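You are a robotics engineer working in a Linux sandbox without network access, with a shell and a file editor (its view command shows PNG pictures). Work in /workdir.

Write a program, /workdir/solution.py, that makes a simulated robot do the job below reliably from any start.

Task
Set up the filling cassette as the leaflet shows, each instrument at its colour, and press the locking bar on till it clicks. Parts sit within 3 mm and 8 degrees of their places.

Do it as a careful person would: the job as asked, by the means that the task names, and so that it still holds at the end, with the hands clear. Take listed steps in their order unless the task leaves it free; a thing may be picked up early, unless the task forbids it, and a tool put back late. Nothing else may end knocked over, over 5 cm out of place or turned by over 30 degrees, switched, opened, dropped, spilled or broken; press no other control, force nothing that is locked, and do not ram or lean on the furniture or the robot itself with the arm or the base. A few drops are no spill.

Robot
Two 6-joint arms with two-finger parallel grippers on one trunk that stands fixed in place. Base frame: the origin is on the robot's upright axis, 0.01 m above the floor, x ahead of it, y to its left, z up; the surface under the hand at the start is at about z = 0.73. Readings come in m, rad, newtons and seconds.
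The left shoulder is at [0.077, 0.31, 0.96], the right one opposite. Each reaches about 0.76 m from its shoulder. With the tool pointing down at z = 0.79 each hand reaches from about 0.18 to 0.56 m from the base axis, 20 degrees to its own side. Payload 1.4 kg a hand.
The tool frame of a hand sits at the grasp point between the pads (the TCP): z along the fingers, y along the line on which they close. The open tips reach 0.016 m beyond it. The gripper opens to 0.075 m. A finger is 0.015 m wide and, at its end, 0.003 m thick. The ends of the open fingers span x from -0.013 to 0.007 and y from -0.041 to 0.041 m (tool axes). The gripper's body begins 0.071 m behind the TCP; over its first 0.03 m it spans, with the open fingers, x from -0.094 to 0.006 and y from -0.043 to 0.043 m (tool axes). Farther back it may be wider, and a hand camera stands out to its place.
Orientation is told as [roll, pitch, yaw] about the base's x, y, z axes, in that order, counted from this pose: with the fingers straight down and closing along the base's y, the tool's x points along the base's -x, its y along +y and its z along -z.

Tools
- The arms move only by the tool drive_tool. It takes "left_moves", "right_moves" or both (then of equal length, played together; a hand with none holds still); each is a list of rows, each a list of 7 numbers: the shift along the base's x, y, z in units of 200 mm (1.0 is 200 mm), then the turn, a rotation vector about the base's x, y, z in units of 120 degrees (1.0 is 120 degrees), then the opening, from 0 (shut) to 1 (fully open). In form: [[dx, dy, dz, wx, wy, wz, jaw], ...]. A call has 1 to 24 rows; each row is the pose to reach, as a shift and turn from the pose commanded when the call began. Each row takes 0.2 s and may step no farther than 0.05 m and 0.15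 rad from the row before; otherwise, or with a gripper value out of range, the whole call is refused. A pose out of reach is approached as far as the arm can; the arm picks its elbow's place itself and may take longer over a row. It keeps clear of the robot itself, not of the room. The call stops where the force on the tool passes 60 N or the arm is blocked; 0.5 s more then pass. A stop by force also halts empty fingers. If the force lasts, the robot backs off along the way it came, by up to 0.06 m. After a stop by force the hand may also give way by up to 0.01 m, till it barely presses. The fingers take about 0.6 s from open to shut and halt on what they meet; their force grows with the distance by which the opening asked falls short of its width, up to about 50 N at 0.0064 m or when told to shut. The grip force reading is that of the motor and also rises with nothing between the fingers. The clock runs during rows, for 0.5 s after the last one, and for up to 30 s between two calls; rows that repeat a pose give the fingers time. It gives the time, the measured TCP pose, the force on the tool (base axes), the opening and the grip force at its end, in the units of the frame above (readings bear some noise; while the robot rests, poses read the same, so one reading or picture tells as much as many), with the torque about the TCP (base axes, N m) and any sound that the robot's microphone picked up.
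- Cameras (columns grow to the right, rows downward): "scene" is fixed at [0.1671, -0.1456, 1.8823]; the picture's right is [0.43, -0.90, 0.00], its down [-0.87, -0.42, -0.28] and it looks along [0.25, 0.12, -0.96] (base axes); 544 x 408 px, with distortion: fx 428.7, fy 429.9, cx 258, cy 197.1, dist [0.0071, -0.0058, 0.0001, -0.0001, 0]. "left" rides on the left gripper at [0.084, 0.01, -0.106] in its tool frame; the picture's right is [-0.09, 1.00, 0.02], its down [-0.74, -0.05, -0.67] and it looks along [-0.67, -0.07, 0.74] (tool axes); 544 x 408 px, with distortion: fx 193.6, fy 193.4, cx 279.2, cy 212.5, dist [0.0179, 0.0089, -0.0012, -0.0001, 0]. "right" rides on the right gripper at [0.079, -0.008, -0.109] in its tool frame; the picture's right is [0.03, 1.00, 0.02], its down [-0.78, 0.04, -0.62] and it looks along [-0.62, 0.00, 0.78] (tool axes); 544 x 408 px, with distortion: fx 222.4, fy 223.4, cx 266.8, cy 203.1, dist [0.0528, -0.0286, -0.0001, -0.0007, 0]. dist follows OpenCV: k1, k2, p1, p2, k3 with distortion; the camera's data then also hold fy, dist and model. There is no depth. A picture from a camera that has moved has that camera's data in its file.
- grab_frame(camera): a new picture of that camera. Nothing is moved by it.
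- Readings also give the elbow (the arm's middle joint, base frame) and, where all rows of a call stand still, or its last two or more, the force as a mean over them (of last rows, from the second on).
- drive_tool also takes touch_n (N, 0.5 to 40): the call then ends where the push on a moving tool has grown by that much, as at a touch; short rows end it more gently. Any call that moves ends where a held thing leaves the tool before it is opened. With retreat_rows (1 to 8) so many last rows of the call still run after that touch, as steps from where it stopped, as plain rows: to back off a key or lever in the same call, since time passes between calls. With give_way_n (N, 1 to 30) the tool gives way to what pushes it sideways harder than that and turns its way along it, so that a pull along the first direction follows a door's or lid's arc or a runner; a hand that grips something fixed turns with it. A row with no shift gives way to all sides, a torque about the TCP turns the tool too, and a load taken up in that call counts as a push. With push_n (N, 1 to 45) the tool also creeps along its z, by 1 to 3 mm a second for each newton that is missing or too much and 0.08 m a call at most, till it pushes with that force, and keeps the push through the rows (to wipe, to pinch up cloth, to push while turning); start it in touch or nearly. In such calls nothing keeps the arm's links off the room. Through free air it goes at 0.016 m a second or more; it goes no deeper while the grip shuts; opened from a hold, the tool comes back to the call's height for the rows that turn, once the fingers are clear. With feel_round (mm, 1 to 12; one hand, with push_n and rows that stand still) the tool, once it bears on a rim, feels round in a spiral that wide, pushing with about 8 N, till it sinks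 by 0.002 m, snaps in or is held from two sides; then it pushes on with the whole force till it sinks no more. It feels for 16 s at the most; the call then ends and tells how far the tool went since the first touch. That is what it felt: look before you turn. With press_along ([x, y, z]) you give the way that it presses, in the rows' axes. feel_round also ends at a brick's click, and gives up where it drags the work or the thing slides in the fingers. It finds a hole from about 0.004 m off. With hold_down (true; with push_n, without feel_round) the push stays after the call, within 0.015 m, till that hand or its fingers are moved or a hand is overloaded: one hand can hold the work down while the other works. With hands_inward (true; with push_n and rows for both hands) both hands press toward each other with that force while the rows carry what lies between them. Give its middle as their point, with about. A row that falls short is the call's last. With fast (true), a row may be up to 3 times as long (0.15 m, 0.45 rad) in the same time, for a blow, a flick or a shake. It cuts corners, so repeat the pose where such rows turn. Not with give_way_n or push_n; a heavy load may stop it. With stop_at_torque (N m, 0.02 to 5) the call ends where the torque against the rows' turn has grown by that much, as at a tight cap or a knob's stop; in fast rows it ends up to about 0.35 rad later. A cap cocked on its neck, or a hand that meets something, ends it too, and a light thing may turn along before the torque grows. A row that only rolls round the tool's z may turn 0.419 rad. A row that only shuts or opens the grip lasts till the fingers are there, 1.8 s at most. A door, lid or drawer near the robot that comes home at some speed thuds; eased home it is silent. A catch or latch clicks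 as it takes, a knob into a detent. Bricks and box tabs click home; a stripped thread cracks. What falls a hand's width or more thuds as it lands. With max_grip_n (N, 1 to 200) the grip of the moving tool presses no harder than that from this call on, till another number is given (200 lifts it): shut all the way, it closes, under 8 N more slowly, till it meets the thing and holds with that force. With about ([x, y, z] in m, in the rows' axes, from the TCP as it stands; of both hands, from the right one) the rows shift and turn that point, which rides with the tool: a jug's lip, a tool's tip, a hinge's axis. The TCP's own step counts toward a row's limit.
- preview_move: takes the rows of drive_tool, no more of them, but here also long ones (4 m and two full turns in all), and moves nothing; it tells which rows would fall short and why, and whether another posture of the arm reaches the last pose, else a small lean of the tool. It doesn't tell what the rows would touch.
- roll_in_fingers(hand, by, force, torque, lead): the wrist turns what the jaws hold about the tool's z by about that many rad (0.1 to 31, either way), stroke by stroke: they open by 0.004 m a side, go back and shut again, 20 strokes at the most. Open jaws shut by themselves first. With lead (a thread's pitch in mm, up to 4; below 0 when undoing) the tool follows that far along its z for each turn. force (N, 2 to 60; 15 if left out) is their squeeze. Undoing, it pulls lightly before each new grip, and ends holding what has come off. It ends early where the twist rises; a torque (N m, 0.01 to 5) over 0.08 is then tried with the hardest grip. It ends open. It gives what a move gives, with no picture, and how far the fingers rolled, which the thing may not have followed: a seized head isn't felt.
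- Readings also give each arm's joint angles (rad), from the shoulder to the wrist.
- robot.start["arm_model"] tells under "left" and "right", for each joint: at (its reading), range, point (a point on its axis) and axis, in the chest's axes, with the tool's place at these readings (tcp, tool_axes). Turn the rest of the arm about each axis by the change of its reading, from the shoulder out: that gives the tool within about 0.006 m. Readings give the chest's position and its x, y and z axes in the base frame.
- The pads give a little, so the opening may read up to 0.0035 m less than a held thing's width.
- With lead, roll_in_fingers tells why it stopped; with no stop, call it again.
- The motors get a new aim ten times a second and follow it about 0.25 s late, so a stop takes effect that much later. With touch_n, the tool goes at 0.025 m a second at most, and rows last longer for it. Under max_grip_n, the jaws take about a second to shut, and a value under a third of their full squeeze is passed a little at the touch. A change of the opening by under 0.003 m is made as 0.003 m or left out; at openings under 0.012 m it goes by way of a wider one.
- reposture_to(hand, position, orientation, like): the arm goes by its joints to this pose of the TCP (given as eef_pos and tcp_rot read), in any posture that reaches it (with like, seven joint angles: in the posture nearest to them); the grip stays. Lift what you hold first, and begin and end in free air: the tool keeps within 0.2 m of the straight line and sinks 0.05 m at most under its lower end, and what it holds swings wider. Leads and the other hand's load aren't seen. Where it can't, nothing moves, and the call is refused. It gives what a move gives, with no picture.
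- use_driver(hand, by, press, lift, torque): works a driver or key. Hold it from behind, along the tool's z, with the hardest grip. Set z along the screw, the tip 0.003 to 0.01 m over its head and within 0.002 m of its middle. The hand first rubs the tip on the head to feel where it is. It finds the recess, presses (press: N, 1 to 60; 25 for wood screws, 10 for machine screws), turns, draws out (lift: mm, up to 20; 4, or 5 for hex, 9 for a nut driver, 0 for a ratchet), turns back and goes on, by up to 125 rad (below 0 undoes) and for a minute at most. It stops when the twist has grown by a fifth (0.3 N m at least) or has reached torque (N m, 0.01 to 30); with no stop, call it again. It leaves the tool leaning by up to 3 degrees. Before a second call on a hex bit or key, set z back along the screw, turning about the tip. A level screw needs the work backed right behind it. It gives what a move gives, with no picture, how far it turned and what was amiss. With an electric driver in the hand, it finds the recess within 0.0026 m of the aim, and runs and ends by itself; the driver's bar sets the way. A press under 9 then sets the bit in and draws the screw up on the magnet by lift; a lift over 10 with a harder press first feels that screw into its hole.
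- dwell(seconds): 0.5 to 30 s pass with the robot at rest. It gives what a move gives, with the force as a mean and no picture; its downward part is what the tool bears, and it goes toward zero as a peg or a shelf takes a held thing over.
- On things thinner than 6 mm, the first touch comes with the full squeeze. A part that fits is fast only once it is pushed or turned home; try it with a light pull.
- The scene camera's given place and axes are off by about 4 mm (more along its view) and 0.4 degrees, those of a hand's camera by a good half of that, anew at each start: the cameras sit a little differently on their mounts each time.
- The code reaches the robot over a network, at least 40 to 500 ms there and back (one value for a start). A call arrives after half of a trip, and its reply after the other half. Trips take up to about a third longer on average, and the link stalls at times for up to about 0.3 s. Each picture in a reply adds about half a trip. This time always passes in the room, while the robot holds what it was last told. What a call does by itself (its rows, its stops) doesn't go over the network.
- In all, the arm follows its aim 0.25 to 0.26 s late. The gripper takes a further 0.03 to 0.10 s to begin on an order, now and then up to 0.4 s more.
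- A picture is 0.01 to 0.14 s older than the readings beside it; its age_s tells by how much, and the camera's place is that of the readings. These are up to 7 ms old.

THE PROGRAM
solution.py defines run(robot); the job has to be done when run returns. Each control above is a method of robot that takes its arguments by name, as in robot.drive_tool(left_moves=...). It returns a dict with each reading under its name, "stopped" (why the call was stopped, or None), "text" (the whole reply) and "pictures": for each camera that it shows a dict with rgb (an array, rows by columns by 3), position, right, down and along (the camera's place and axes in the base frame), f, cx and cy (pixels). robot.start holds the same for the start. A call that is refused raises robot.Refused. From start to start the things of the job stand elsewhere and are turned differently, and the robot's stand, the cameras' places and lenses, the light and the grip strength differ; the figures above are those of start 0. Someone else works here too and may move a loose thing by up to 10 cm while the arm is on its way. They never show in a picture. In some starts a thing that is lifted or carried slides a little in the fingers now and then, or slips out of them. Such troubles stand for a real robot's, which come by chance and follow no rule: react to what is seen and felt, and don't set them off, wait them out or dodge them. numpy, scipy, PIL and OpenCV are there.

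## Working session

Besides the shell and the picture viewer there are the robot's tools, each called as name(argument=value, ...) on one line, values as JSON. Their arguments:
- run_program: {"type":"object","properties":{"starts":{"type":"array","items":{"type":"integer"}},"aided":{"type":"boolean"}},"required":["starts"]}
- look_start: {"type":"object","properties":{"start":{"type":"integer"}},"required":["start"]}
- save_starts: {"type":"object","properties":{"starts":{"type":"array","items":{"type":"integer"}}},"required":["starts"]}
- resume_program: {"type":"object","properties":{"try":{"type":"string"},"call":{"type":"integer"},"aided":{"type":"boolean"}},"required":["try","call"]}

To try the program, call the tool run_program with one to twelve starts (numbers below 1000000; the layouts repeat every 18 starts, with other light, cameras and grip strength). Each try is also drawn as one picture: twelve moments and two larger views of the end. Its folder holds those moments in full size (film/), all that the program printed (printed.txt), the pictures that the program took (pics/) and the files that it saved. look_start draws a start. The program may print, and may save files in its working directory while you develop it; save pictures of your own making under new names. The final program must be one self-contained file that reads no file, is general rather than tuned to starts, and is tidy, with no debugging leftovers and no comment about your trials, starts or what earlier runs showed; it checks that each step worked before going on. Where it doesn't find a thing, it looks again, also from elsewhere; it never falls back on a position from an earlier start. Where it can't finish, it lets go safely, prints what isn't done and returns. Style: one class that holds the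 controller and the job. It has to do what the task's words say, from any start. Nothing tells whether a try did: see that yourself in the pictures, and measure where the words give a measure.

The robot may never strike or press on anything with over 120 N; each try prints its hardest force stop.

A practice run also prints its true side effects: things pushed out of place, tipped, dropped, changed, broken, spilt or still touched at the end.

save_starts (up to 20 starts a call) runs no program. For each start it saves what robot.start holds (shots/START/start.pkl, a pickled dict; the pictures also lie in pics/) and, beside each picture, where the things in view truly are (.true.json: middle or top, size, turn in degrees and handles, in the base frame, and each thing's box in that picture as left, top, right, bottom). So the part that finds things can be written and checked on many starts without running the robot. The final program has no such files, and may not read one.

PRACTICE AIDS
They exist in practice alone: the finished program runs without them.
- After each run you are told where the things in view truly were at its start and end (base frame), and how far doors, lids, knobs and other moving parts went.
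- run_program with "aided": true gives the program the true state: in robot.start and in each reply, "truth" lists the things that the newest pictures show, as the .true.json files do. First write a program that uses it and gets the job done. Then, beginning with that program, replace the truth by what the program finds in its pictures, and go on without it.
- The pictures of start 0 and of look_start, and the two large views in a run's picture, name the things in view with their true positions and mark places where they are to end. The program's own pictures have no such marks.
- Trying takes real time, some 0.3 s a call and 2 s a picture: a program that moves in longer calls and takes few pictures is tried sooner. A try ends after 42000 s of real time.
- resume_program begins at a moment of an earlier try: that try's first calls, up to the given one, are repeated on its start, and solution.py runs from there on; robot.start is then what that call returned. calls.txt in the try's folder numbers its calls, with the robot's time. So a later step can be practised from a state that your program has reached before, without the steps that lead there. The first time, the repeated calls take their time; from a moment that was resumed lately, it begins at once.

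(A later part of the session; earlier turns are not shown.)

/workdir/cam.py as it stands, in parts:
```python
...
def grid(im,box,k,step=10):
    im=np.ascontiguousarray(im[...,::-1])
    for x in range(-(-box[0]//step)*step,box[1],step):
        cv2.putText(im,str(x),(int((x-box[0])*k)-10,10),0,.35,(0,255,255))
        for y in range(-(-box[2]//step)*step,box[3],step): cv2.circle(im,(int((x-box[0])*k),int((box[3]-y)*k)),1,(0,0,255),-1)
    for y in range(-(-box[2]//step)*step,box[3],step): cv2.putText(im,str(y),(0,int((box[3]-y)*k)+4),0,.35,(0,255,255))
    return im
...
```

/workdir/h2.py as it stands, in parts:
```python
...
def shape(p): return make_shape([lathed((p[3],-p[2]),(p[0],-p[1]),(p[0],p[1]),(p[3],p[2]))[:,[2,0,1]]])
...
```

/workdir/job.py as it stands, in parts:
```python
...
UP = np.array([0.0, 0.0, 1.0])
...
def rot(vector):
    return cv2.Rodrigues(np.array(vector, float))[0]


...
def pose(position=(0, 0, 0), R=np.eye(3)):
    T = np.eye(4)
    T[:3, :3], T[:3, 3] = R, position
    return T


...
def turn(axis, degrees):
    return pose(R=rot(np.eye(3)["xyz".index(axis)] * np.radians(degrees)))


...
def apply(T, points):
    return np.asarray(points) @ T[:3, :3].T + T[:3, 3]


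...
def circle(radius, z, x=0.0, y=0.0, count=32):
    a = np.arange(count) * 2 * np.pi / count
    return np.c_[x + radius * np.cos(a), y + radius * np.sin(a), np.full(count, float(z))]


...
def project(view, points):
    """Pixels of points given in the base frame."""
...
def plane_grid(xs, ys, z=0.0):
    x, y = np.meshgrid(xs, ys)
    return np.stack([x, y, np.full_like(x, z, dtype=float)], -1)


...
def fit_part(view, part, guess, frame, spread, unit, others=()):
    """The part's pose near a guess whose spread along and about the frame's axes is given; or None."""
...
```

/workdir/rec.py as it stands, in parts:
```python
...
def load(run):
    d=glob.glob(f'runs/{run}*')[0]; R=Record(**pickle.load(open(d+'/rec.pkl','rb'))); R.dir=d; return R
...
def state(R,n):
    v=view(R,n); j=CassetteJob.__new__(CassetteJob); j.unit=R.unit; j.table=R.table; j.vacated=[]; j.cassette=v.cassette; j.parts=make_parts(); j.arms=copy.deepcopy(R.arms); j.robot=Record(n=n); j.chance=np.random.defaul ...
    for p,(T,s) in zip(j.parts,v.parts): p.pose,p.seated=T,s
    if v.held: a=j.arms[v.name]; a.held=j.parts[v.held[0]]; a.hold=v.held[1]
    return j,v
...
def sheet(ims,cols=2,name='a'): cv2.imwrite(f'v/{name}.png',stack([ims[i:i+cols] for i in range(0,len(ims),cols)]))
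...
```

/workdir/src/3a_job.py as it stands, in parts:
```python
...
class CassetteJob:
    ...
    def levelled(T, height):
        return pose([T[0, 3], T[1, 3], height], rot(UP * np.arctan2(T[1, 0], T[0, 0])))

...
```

View /workdir/v/a.png

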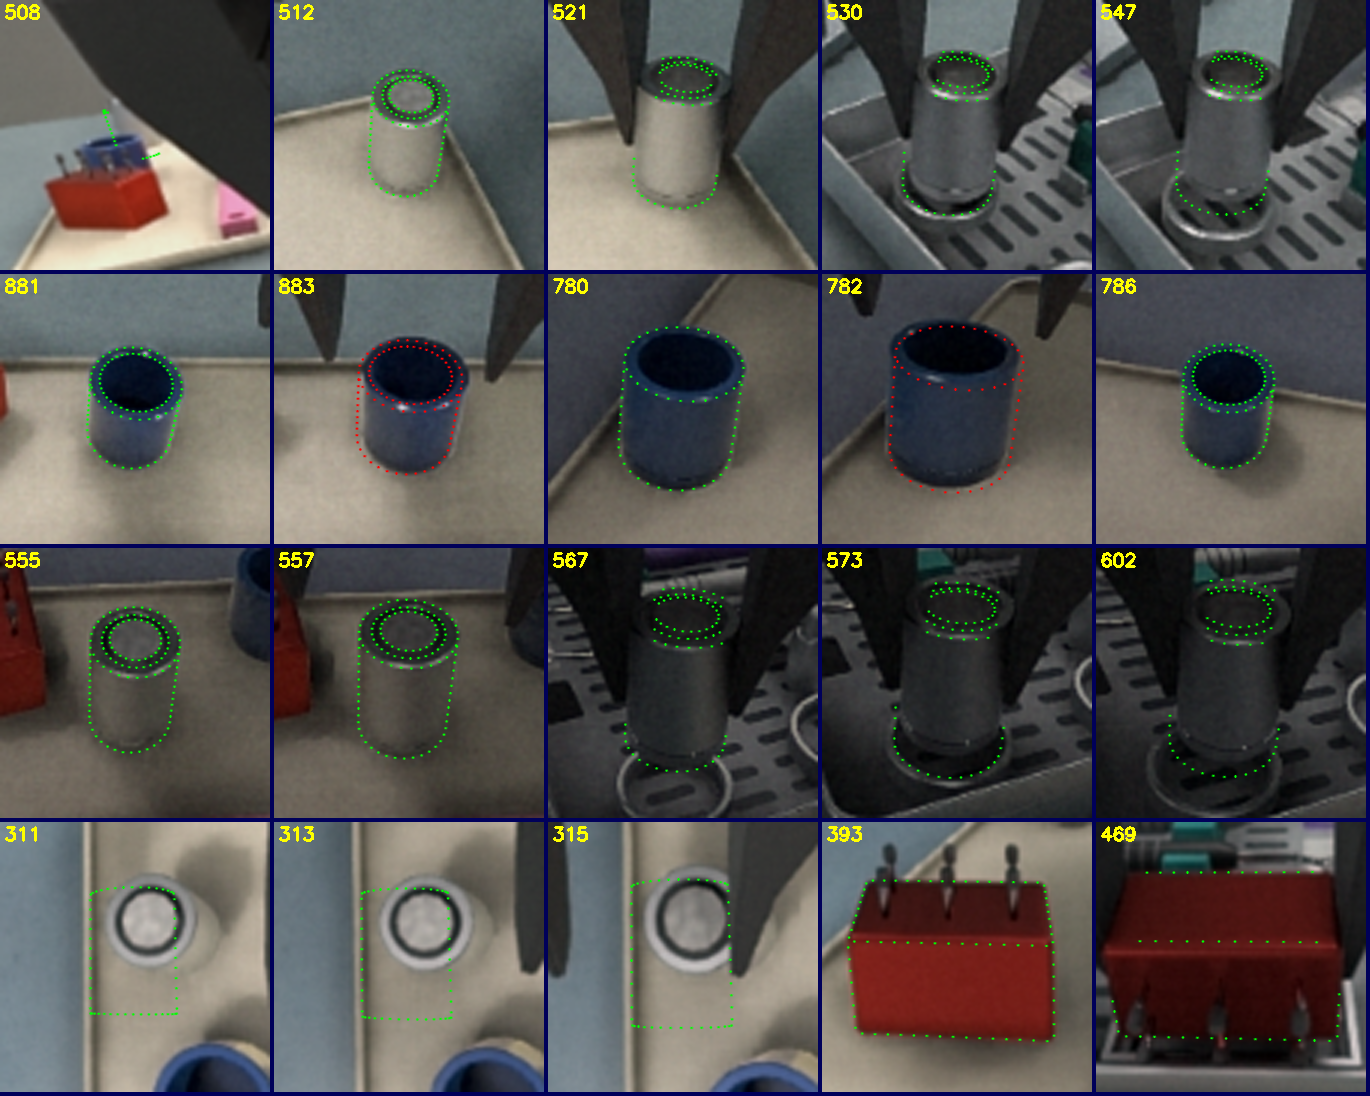

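```bash
cd /workdir && cat > side.py <<'E'
# rectified on the vertical plane through the part's axis, facing the camera
from rec import *
import cam
cache={}; ims=[]
for a in sys.argv[1:]:
    r,ns,i=a.split(':'); R=cache.get(r) or load(r); cache[r]=R; i=int(i)
    for n in ns.split(','):
        n=min(R.shots,key=lambda m:abs(m-int(n))); j,v=state(R,n); nxt=R.shots[min([m for m in R.shots if m>n])]; p=j.parts[i]
        T=p.pose if nxt.held or nxt.parts[i][0] is None else nxt.parts[i][0]
        if T[2,2]<.7: c=apply(T,p.kind.shape.corners.mean(0)*R.unit); T=pose(c-UP*.0124,rot(UP*np.arctan2(-T[0,1],T[1,1])))
        f=fit_part(v,p,j.levelled(T,T[2,3]),pose(T[:3,3]),[.002]*3+[1e-4,1e-4,.02],R.unit); T=f.pose
        d=v.camera[:3,3]-T[:3,3]; F=pose(T[:3,3],rot(UP*(np.arctan2(d[1],d[0])+np.pi/2)))
        if i==12: F=max((T@turn('z',a) for a in (0,90,180,270)),key=lambda G:-G[:3,1]@d)
        F=F@turn('x',90); bx=(-24,24,-14,46) if i==12 else (-18,18,-14,46); k=8
        g=plane_grid(np.arange(bx[0],bx[1],1/k),np.arange(bx[3],bx[2],-1/k)); im=cv2.remap(v.rgb,project(v,apply(F,g*R.unit)).astype(np.float32),None,cv2.INTER_CUBIC)
        im=np.clip(255*(np.clip(im,0,255)/np.percentile(im,99))**.7,0,255).astype(np.uint8)
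        e=apply(inv(F),v.camera[:3,3]); P=apply(inv(F),f.edges.points); P=(e+(P-e)*(e[2]/(e[2]-P[:,2]))[:,None])/R.unit
        for q in P: cv2.circle(im,(int((q[0]-bx[0])*k),int((bx[3]-q[1])*k)),1,(0,255,0),-1)
        ims.append(cam.grid(im,bx,k,5)); print(n,'elev %.0f'%np.degrees(np.arctan2(d[2],norm(d[:2]))),'e %.2f t %.2f f %.2f'%(f.edge,f.tint,f.fill),'z %.1f'%((T[2,3]-R.table)*1e3))
sheet(ims,4)
E
python3 side.py 011_start10:514:10 011_start9:557:10 011_start9:782:11 011_start5:370:11 011_start5:393,395:12 011_start9:842:12 011_start10:992:12
```

```text
514 elev 48 e 0.56 t 0.26 f 0.16 z 5.1
557 elev 51 e 0.65 t 0.41 f 0.19 z 4.0
782 elev 36 e 0.64 t -0.08 f 0.30 z 5.7
370 elev 59 e 0.71 t 0.06 f 0.53 z 2.3
393 elev 40 e 0.74 t 0.65 f 0.91 z 5.1
395 elev 34 e 0.72 t 0.59 f 0.91 z 5.7
842 elev 72 e 0.76 t 0.68 f 0.86 z 7.5
992 elev 56 e 0.75 t 0.88 f 0.94 z 5.3
```

View /workdir/v/a.png

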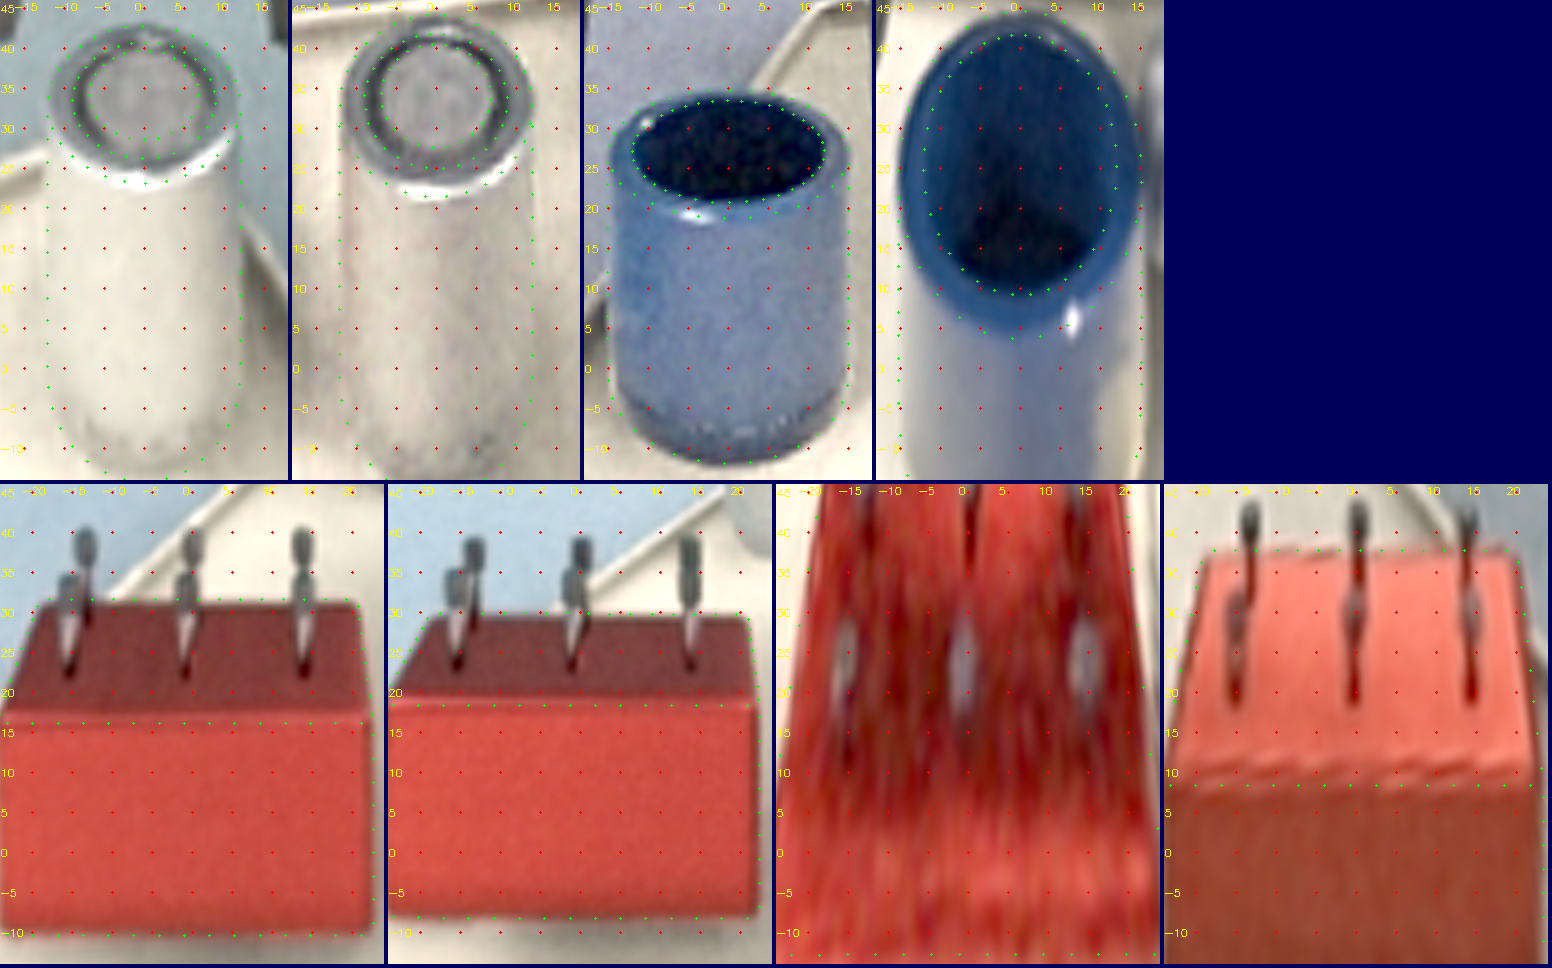

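```bash
cd /workdir && ls && wc -l src/* dev/* && cat build.sh
```

```text
__pycache__
a1.pkl
a1.py
a2.py
a3.py
brief.py
build.sh
c1.py
c2.pkl
c2.py
cal1.pkl
cal16.pkl
cal7.pkl
cam.py
cas0.py
dev
g1.pkl
g1.py
g2.py
h1.py
h2.pkl
h2.py
h3.py
job.py
kin.py
m1.py
m2.py
m3.py
m4.pkl
m4.py
m5.py
m6.py
p1.py
pics
rec.py
runs
shots
show.py
side.py
solution.py
src
start0
t1.py
t2.py
t3.py
t4.py
tab.py
tab.txt
tomo.py
v
xp.py
z.py
  160 src/1a_geo.py
  167 src/1b_shapes.py
  205 src/2a_vis.py
  208 src/2b_parts.py
   75 src/2c_plan.py
  226 src/3a_job.py
  254 src/3b_job.py
  237 src/3c_job.py
   24 dev/base.py
   26 dev/fine.py
   15 dev/full.py
   25 dev/model.py
 1622 total
#!/bin/bash
cd /workdir
cat src/*.py dev/base.py > job.py
if [ -n "$1" ]; then cat job.py $(for t in "$@"; do echo dev/$t.py; done) > solution.py; else cat src/*.py | grep -v '#dev$' > solution.py; fi
python3 -m py_compile solution.py
```

```bash
cd /workdir && cat src/0*.py src/1a_geo.py src/1b_shapes.py
```

```text
"""Sets up the dental filling cassette: rails, instruments, small fittings, locking bar.

The slotted floor of the cassette serves as a measuring target for the hand cameras. It first
calibrates both arms, and then guides every held part into its seat. Lengths are in metres;
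tables of shapes are in millimetres at nominal size, and the common scale is measured.
"""
from contextlib import suppress
from types import SimpleNamespace as Record

import cv2
import numpy as np
from numpy.linalg import inv, norm
from scipy.optimize import least_squares
from scipy.spatial import ConvexHull
from scipy.spatial.transform import Rotation

MM = 0.001
UP = np.array([0.0, 0.0, 1.0])
HANDS = ("right", "left")
SIDE = {"left": 1.0, "right": -1.0}


# ---------------------------------------------------------------- poses

def rot(vector):
    return cv2.Rodrigues(np.array(vector, float))[0]


def rotvec(R):
    return Rotation.from_matrix(R).as_rotvec()


def pose(position=(0, 0, 0), R=np.eye(3)):
    T = np.eye(4)
    T[:3, :3], T[:3, 3] = R, position
    return T


def twist(v):
    return pose(v[:3], rot(v[3:]))


def untwist(T):
    return np.r_[T[:3, 3], rotvec(T[:3, :3])]


def turn(axis, degrees):
    return pose(R=rot(np.eye(3)["xyz".index(axis)] * np.radians(degrees)))


def raised(T, height):
    return pose(UP * height) @ T


def apply(T, points):
    return np.asarray(points) @ T[:3, :3].T + T[:3, 3]


def difference(A, B):
    """Shift and turn, in base axes, that lead from pose B to pose A."""
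    return np.r_[A[:3, 3] - B[:3, 3], rotvec(A[:3, :3] @ B[:3, :3].T)]


def nudged(T, v):
    return pose(T[:3, 3] + v[:3], rot(v[3:]) @ T[:3, :3])


def wrap(angle):
    return (angle + np.pi) % (2 * np.pi) - np.pi


DOWN = turn("y", 180)

# ---------------------------------------------------------------- arms

UPPER_ARM, FOREARM, FOREARM_BEND = 0.264, np.hypot(0.06, 0.245), np.arctan2(0.06, 0.245)
LINKS = np.array([[0, 0, 0], [0.02, 0, 0], [0, 0, UPPER_ARM], [-0.06, 0, 0.245], [0, 0, 0.074], [0, 0, 0]])
AXES = np.eye(3)[[2, 1, 1, 1, 0, 2]]
WRIST_TO_TCP = np.array([0.044, 0, 0.1663])
JAW = 0.075
FINGER_TIP = np.array([5.5, 39.5, 16.3]) * MM
PAD = np.array([-0.8, 0, 9.3]) * MM


def shoulder(hand):
    return np.array([0.06, 0.3 * SIDE[hand], 0.96])


def chain(hand, q):
    """The tool's pose, and a point on and the direction of each joint's axis."""
    R, p, points, axes = np.eye(3), shoulder(hand), [], []
    for link, axis, angle in zip(LINKS, AXES, q):
        p = p + R @ link
        R = R @ rot(axis * angle)
        points.append(p)
        axes.append(R @ axis)
    return pose(p + R @ WRIST_TO_TCP, R), np.array(points), np.array(axes)


def joints(hand, T):
    """Joint angles for tool poses (..., 4, 4), and the least margin to a limit in rad."""
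    R = T[..., :3, :3]
    wrist = T[..., :3, 3] - R @ WRIST_TO_TCP - shoulder(hand)
    q1 = np.arctan2(wrist[..., 1], wrist[..., 0])
    c, s = np.cos(q1)[..., None], np.sin(q1)[..., None]
    ahead, across = c * R[..., 0, :] + s * R[..., 1, :], c * R[..., 1, :] - s * R[..., 0, :]
    q5, q6 = -np.arcsin(np.clip(across[..., 2], -1, 1)), np.arctan2(across[..., 0], across[..., 1])
    pitch = np.arctan2(ahead[..., 2], R[..., 2, 2]) % (2 * np.pi)
    out = np.hypot(wrist[..., 0], wrist[..., 1]) - LINKS[1, 0] - LINKS[4, 2] * np.sin(pitch)
    rise = wrist[..., 2] - LINKS[4, 2] * np.cos(pitch)
    cosine = (out ** 2 + rise ** 2 - UPPER_ARM ** 2 - FOREARM ** 2) / (2 * UPPER_ARM * FOREARM)
    bend = np.arccos(np.clip(cosine, -1, 1))
    q2 = np.arctan2(out, rise) - np.arctan2(FOREARM * np.sin(bend), UPPER_ARM + FOREARM * np.cos(bend))
    q3 = bend + FOREARM_BEND
    q4 = pitch - q2 - q3
    margin = np.min([bend - 0.2 - 5 * np.maximum(cosine - 1, 0), 3.05 - q3, 1.53 - abs(q4), 1.5 - abs(q5),
                     2.05 - abs(q6)], axis=0)
    return np.stack([q1, q2, q3, q4, q5, q6], -1), margin


def gravity_torque(hand, q):
    tool, points, axes = chain(hand, q)
    centres = np.array([points[1], (points[1] + points[2]) / 2, (points[2] + points[3]) / 2, points[4],
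                        points[4] + 0.03 * tool[:3, 2], apply(tool, [-0.035, 0, -0.1])])
    weights = -9.8 * np.outer([0, 1.4, 1.0, 0.45, 0.4, 0.7], UP)
    return np.array([np.cross(centres[j:] - points[j], weights[j:]).sum(0) @ axes[j] for j in range(6)])


def path(hand, A, B, step):
    """Poses from A to B: the wrist goes straight, and the tool turns the way its joints allow."""
    qa, qb = joints(hand, A)[0], joints(hand, B)[0]
    swing = (qb[0] - qb[5]) - (qa[0] - qa[5])
    quaternion = Rotation.from_matrix(B[:3, :3] @ A[:3, :3].T).as_quat()
    swing += wrap(2 * np.arctan2(quaternion[2], quaternion[3]) - swing)
    lean = rotvec(rot(-UP * swing) @ B[:3, :3] @ A[:3, :3].T)
    start, end = apply(A, -WRIST_TO_TCP), apply(B, -WRIST_TO_TCP)
    angle = np.hypot(swing, norm(lean))
    count = int(max((norm(end - start) + 0.12 * abs(swing) + 0.18 * norm(lean)) / step, angle / 0.13)) + 1
    poses = []
    for t in np.arange(1, count + 1) / count:
        T = pose(start + t * (end - start), rot(UP * swing * t) @ rot(lean * t) @ A[:3, :3]) @ pose(WRIST_TO_TCP)
        T[2, 3] = A[2, 3] + t * (B[2, 3] - A[2, 3])
        poses.append(T)
    return poses


def gripper_hulls(gap):
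    """Convex pieces of the fingers and of the gripper's body, in the tool frame."""
    sections = [(16.3, -8, 3.3), (0, -21, 5.5), (-13, -31, 7), (-45, -55, 22), (-56, -92, 25), (-70, -92, 25)]
    rings = [[(x, y, z) for x in (back, 6.5) for y in (0, thick)] for z, back, thick in sections]
    pieces = [np.array(a + b) * MM + [0, gap / 2, 0] for a, b in zip(rings, rings[1:])]
    return pieces + [p * [1, -1, 1] for p in pieces] + [box((-94, 7), (-50, 50), (-130, -56)) * MM]


def gripper_points(gap):
    """Points on the fingers, the gripper's body and the camera, in the tool frame."""
    hulls = gripper_hulls(gap) + [box((0, 95), (-24, 24), (-135, -100)) * MM]
    lines = [np.linspace(a, b, int(norm(a - b) / (0.006 - 0.2 * hull[:, 2].max())) + 2)
             for hull in hulls for i, a in enumerate(hull) for j, b in enumerate(hull[:i]) if i ^ j in (1, 2, 4)]
    return np.unique(np.vstack(lines).round(5), axis=0)


# ---------------------------------------------------------------- shapes

def box(xs, ys, zs):
    return np.array([(x, y, z) for x in xs for y in ys for z in zs], float)


def circle(radius, z, x=0.0, y=0.0, count=32):
    a = np.arange(count) * 2 * np.pi / count
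    return np.c_[x + radius * np.cos(a), y + radius * np.sin(a), np.full(count, float(z))]


def lathed(*profile):
    return np.vstack([circle(radius, z) for radius, z in profile])


def loop(points):
    """Edges of a figure on a level face; the body's colour lies to their left."""
    return [(a, b, UP, UP) for a, b in zip(points, np.roll(points, -1, 0))]


def rim(radius, z, side, x=0.0):
    return loop(circle(radius, z, x, count=int(2.5 * radius) + 8)[::side])


def rounded(x, y, z, length, width, radius):
    """The outline of a level rectangle with round corners, from its middle and its half sides."""
    count = int(radius / 2) + 2
    arc = np.c_[np.cos(np.linspace(0, np.pi / 2, count)), np.sin(np.linspace(0, np.pi / 2, count))]
    arc = (arc - 1) * (radius - 0.01) + [length, width]
    points = np.vstack([arc, arc[::-1] * [-1, 1], -arc, arc[::-1] * [1, -1]]) + [x, y]
    return np.c_[points, np.full(len(points), z)][norm(points - np.roll(points, 1, 0), axis=1) > 0.1]


def make_shape(pieces, marks=()):
    """A body of convex pieces: their planes, and points along its edges with the two faces' normals."""
    planes, samples = [], []
    edges = [(*mark, -1) for mark in marks]
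    for index, piece in enumerate(pieces):
        hull = ConvexHull(piece)
        planes.append(np.unique(hull.equations.round(5), axis=0))
        for face, normal in enumerate(hull.equations[:, :3]):
            for corner, other in enumerate(hull.neighbors[face]):
                a, b = piece[np.delete(hull.simplices[face], corner)]
                if np.cross(b - a, normal) @ hull.equations[other, :3] < 0:
                    a, b = b, a
                if other > face and normal @ hull.equations[other, :3] < 0.9999:
                    edges.append((a, b, normal, hull.equations[other, :3], index))
    for a, b, left, right, index in edges:
        count = int(norm(b - a) / 3) + 1
        for t in (np.arange(count) + 0.5) / count:
            point = a + t * (b - a)
            if index < 0 or all((p @ np.r_[point, 1]).max() > 0.01 for i, p in enumerate(planes) if i != index):
                samples.append((point, (b - a) / count, left, right))
    points, steps, left, right = np.moveaxis(samples, 1, 0)
    corners = np.vstack(pieces or [points])
    return Record(pieces=pieces, planes=planes, points=points, steps=steps, left=left, right=right,
                  corners=corners[ConvexHull(corners).vertices])


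def rail_shape():
    teeth = []
    for x in range(-104, 105, 26):
        ends = np.clip([x - 7.4, x + 7.4], -104, 104)
        teeth.append(np.vstack([box(ends, (-6, 6), (8.9, 15.8)), box(ends + [1.7, -1.7], (-6, 6), (19.4,))]))
    return make_shape([box((-104, 104), (-6, 6), (0, 8.9))] + teeth)


def handle_shape():
    """An instrument's handle along x, with its eight grey rings."""
    marks = []
    for x in (-32, -28, -24, -20, 20, 24, 28, 32):
        for side in (-1, 1):
            points = circle(5.1, x + 0.6 * side, count=12)[::side, [2, 0, 1]]
            for a, b in zip(points, np.roll(points, -1, 0)):
                normal = (a + b) * [0, 1, 1] / norm((a + b)[1:])
                marks.append((a, b, normal, normal))
    return make_shape([lathed((2.9, -54), (5.03, -48.7), (5.03, 48.7), (2.9, 54))[:, [2, 0, 1]]], marks)


def make_kind(shape, grips, ends, entry, aim, leeway=2.5, turns=(0, 180), faces=(), extra=()):
    """What parts of one form have in common.

    grips: middle, direction of the jaws, width, how far the tips reach below the middle, and cost.
    ends: the points that have to meet the seat. entry: the height at which they meet its guides.
    aim: how closely they are steered there. leeway: how far off its place the seated part may be.
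    turns: the angles about z that leave the part as it is. faces: the other ways in which it may lie.
    """
    return Record(shape=shape, grips=grips, ends=np.array(ends), entry=entry, aim=aim, leeway=leeway,
                  turns=[turn("z", angle) for angle in turns], rests=[np.eye(4)] + [turn(*face) for face in faces],
                  solids=shape.pieces + list(extra))


def round_kind(shape, height, width):
    grips = [((0, 0, height), (np.cos(a), np.sin(a), 0), width, reach, cost)
             for a in np.radians(np.arange(0, 180, 15)) for reach, cost in ((8, 0), (3, 0.6))]
    return make_kind(shape, grips, ends=[(0, 0, 0), (0, 0, 10)], entry=7, aim=0.6, turns=range(0, 360, 15),
                     faces=[("x", 90), ("x", 180)])


ALONG, ACROSS = np.eye(3)[:2]
RAIL = make_kind(
    rail_shape(), ends=[(-80, 0, 0), (80, 0, 0)], entry=7, aim=1.2, faces=[("x", 90), ("x", 180)],
    grips=[((0, 0, 14), ALONG, 15, 4.5, 0), ((0, 0, 19), ALONG, 15, 4.5, 2)]
    + [((x, 0, 11), ACROSS, 12, 7, 0.3 + abs(x) / 20) for x in (-26, 0, 26)])
BAR = make_kind(
    make_shape([box((-117, 117), (-8, 8), (0, 8.7)), box((-19.6, 19.6), (-5.8, 5.8), (9.8, 19))],
               rim(4, 8.7, -1, -109) + rim(4, 8.7, -1, 109)),
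    ends=[(-109, 0, 0), (109, 0, 0)], entry=9.5, aim=0.9, faces=[("x", 90)],
    grips=[((0, 0, 14), ALONG, 40, 4.5, 0), ((0, 0, 19), ALONG, 40, 6, 2), ((0, 0, 14), ACROSS, 12, 4.5, 0.6)])
HANDLE = make_kind(
    handle_shape(), ends=[(-40, 0, 0), (40, 0, 0)], entry=8, aim=1.5, leeway=2.1,
    extra=[box((-84, 84), (-6, 6), (-1, 1))],
    grips=[((x, 0, 0), (0, np.cos(a), np.sin(a)), 10, reach, abs(x) / 20 + 4 * abs(a) + (8 - reach) / 4)
           for x in (-20, -13, 0, 13, 20) for a in np.arange(-2, 3) * np.pi / 16 for reach in (8, 4.3)])
CUP = round_kind(make_shape([lathed((15, 0.3), (15, 27.6))], rim(12, 27.6, -1)), 18, 30)
HOLDER = round_kind(make_shape([lathed((12, 0.3), (12, 33.9))], rim(6.9, 34.4, -1) + rim(8.95, 34, 1)), 21, 24)
STAND = make_kind(
    make_shape([box((-11.7, 11.7), (-21.6, 21.6), (0.3, 24.5))]), ends=[(0, -22, 0), (0, 22, 0)], entry=7, aim=0.7,
    faces=[("y", 90), ("x", 90)], extra=[box((-8, 8), (-16, 16), (24, 38))],
    grips=[((0, 0, 17), axis, width, reach, cost + (8 - reach) / 8)
           for axis, width, cost in ((ALONG, 24, 0.2), (ACROSS, 44, 0)) for reach in (8, 3)])

RACK_RIBS = [box((34 * side, 46 * side), (-45, 45), (0, 5)) for side in (-1, 1)]
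COLOURS = ("red", "orange", "yellow", "green", "blue", "purple", "white", "black")
HUES = {"red": (1, 12, 0.45), "orange": (26, 11, 0.45), "yellow": (51, 11, 0.45), "green": (131, 20, 0.36),
        "blue": (216, 16, 0.48), "purple": (267, 18, 0.35), "teal": (174, 18, 0.45), "pink": (335, 16, 0.27),
        "copper": (7, 12, 0.55)}
LANES = -115.0 + 26 * np.arange(8)
PATCHES = np.array([[(x, y, 0) for y in (-79, 79)] for x in LANES[:6]])
SLOTS = np.array([(x + 0.25, y - 0.25, 0) for x in range(-135, 136, 10) for y in range(-60, 61, 20)])
RIMS = [(0, 0, 17.4, 144, 94, 7), (117, -60, 6.3, 14.3, 14.3, 14.3), (117, -3, 6.3, 17.3, 17.3, 17.3),
        (117, 55, 6.6, 14.6, 24.5, 1)]
FLOOR_HEIGHT = 6.0
CASSETTE = ([box((-145, 145), (-95, 95), (-FLOOR_HEIGHT, 0)), box((100, 135), (-75, 81), (0, 7))]
            + [box((140 * side, 145 * side), (-95, 95), (0, 18)) for side in (-1, 1)]
            + [box((-145, 145), (90 * side, 95 * side), (0, 18)) for side in (-1, 1)]
            + [box((x - 8, x + 8), (y - 9, y + 9), (0, 7)) for x in (-102, 54) for y in (-40, 40)]
            + [circle(radius, top, x) for x in (-133, 85) for radius, top in ((5.5, 20.5), (3.3, 30))])


def cassette_pattern():
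    """What shows of the cassette: the floor's slots and patches, and the rims of the wall and the sockets."""
    figures = [rounded(x, y, 0, 2.05, 7.1, 2.05) for x, y, _ in SLOTS]
    figures += [rounded(x + 0.25, y - 0.25, 0, 9.7, 9, 2) for x in LANES for y in (-80.8, 80.8)]
    figures += [rounded(*place[:3], *np.subtract(place[3:], 0.9 * side))[::side] for place in RIMS for side in (1, -1)]
    shape = make_shape([], [edge for figure in figures for edge in loop(figure)])
    walls = [np.vstack([rounded(x, y, z, *size) for z in (0, 6.3)]) for x, y, _, *size in RIMS[1:]]
    for side in (-1, 1):
        walls += [box((143 * side, 145 * side), (-95, 95), (0, 17)), box((-145, 145), (93 * side, 95 * side), (0, 17))]
    shape.planes = make_shape(walls).planes
    return Record(name="cassette", kind=Record(shape=shape), colour="black")


PATTERN = cassette_pattern()


def make_parts():
    """The parts in the leaflet's order, each with its seat in the cassette."""
    rows = [("rail", RAIL, "teal", (-24, y, 0), 0) for y in (40, -40)]
    rows += [(colour + " instrument", HANDLE, colour, (x, 0, 14.7), 90) for colour, x in zip(COLOURS, LANES)]
    rows += [("pellet holder", HOLDER, "line", (117, -60, 0), 0), ("liner cup", CUP, "blue", (117, -3, 0), 0),
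             ("bur stand", STAND, "copper", (117, 55, 0), 0), ("locking bar", BAR, "pink", (-24, 0, 20.5), 0)]
    return [Record(name=name, kind=kind, colour=colour, place=np.array(place), yaw=yaw, pose=None, last=None,
                   turns=kind.turns[:1] if colour == "red" else kind.turns, seated=False, trouble=None)
            for name, kind, colour, place, yaw in rows]cat: 'src/0*.py': No such file or directory
```

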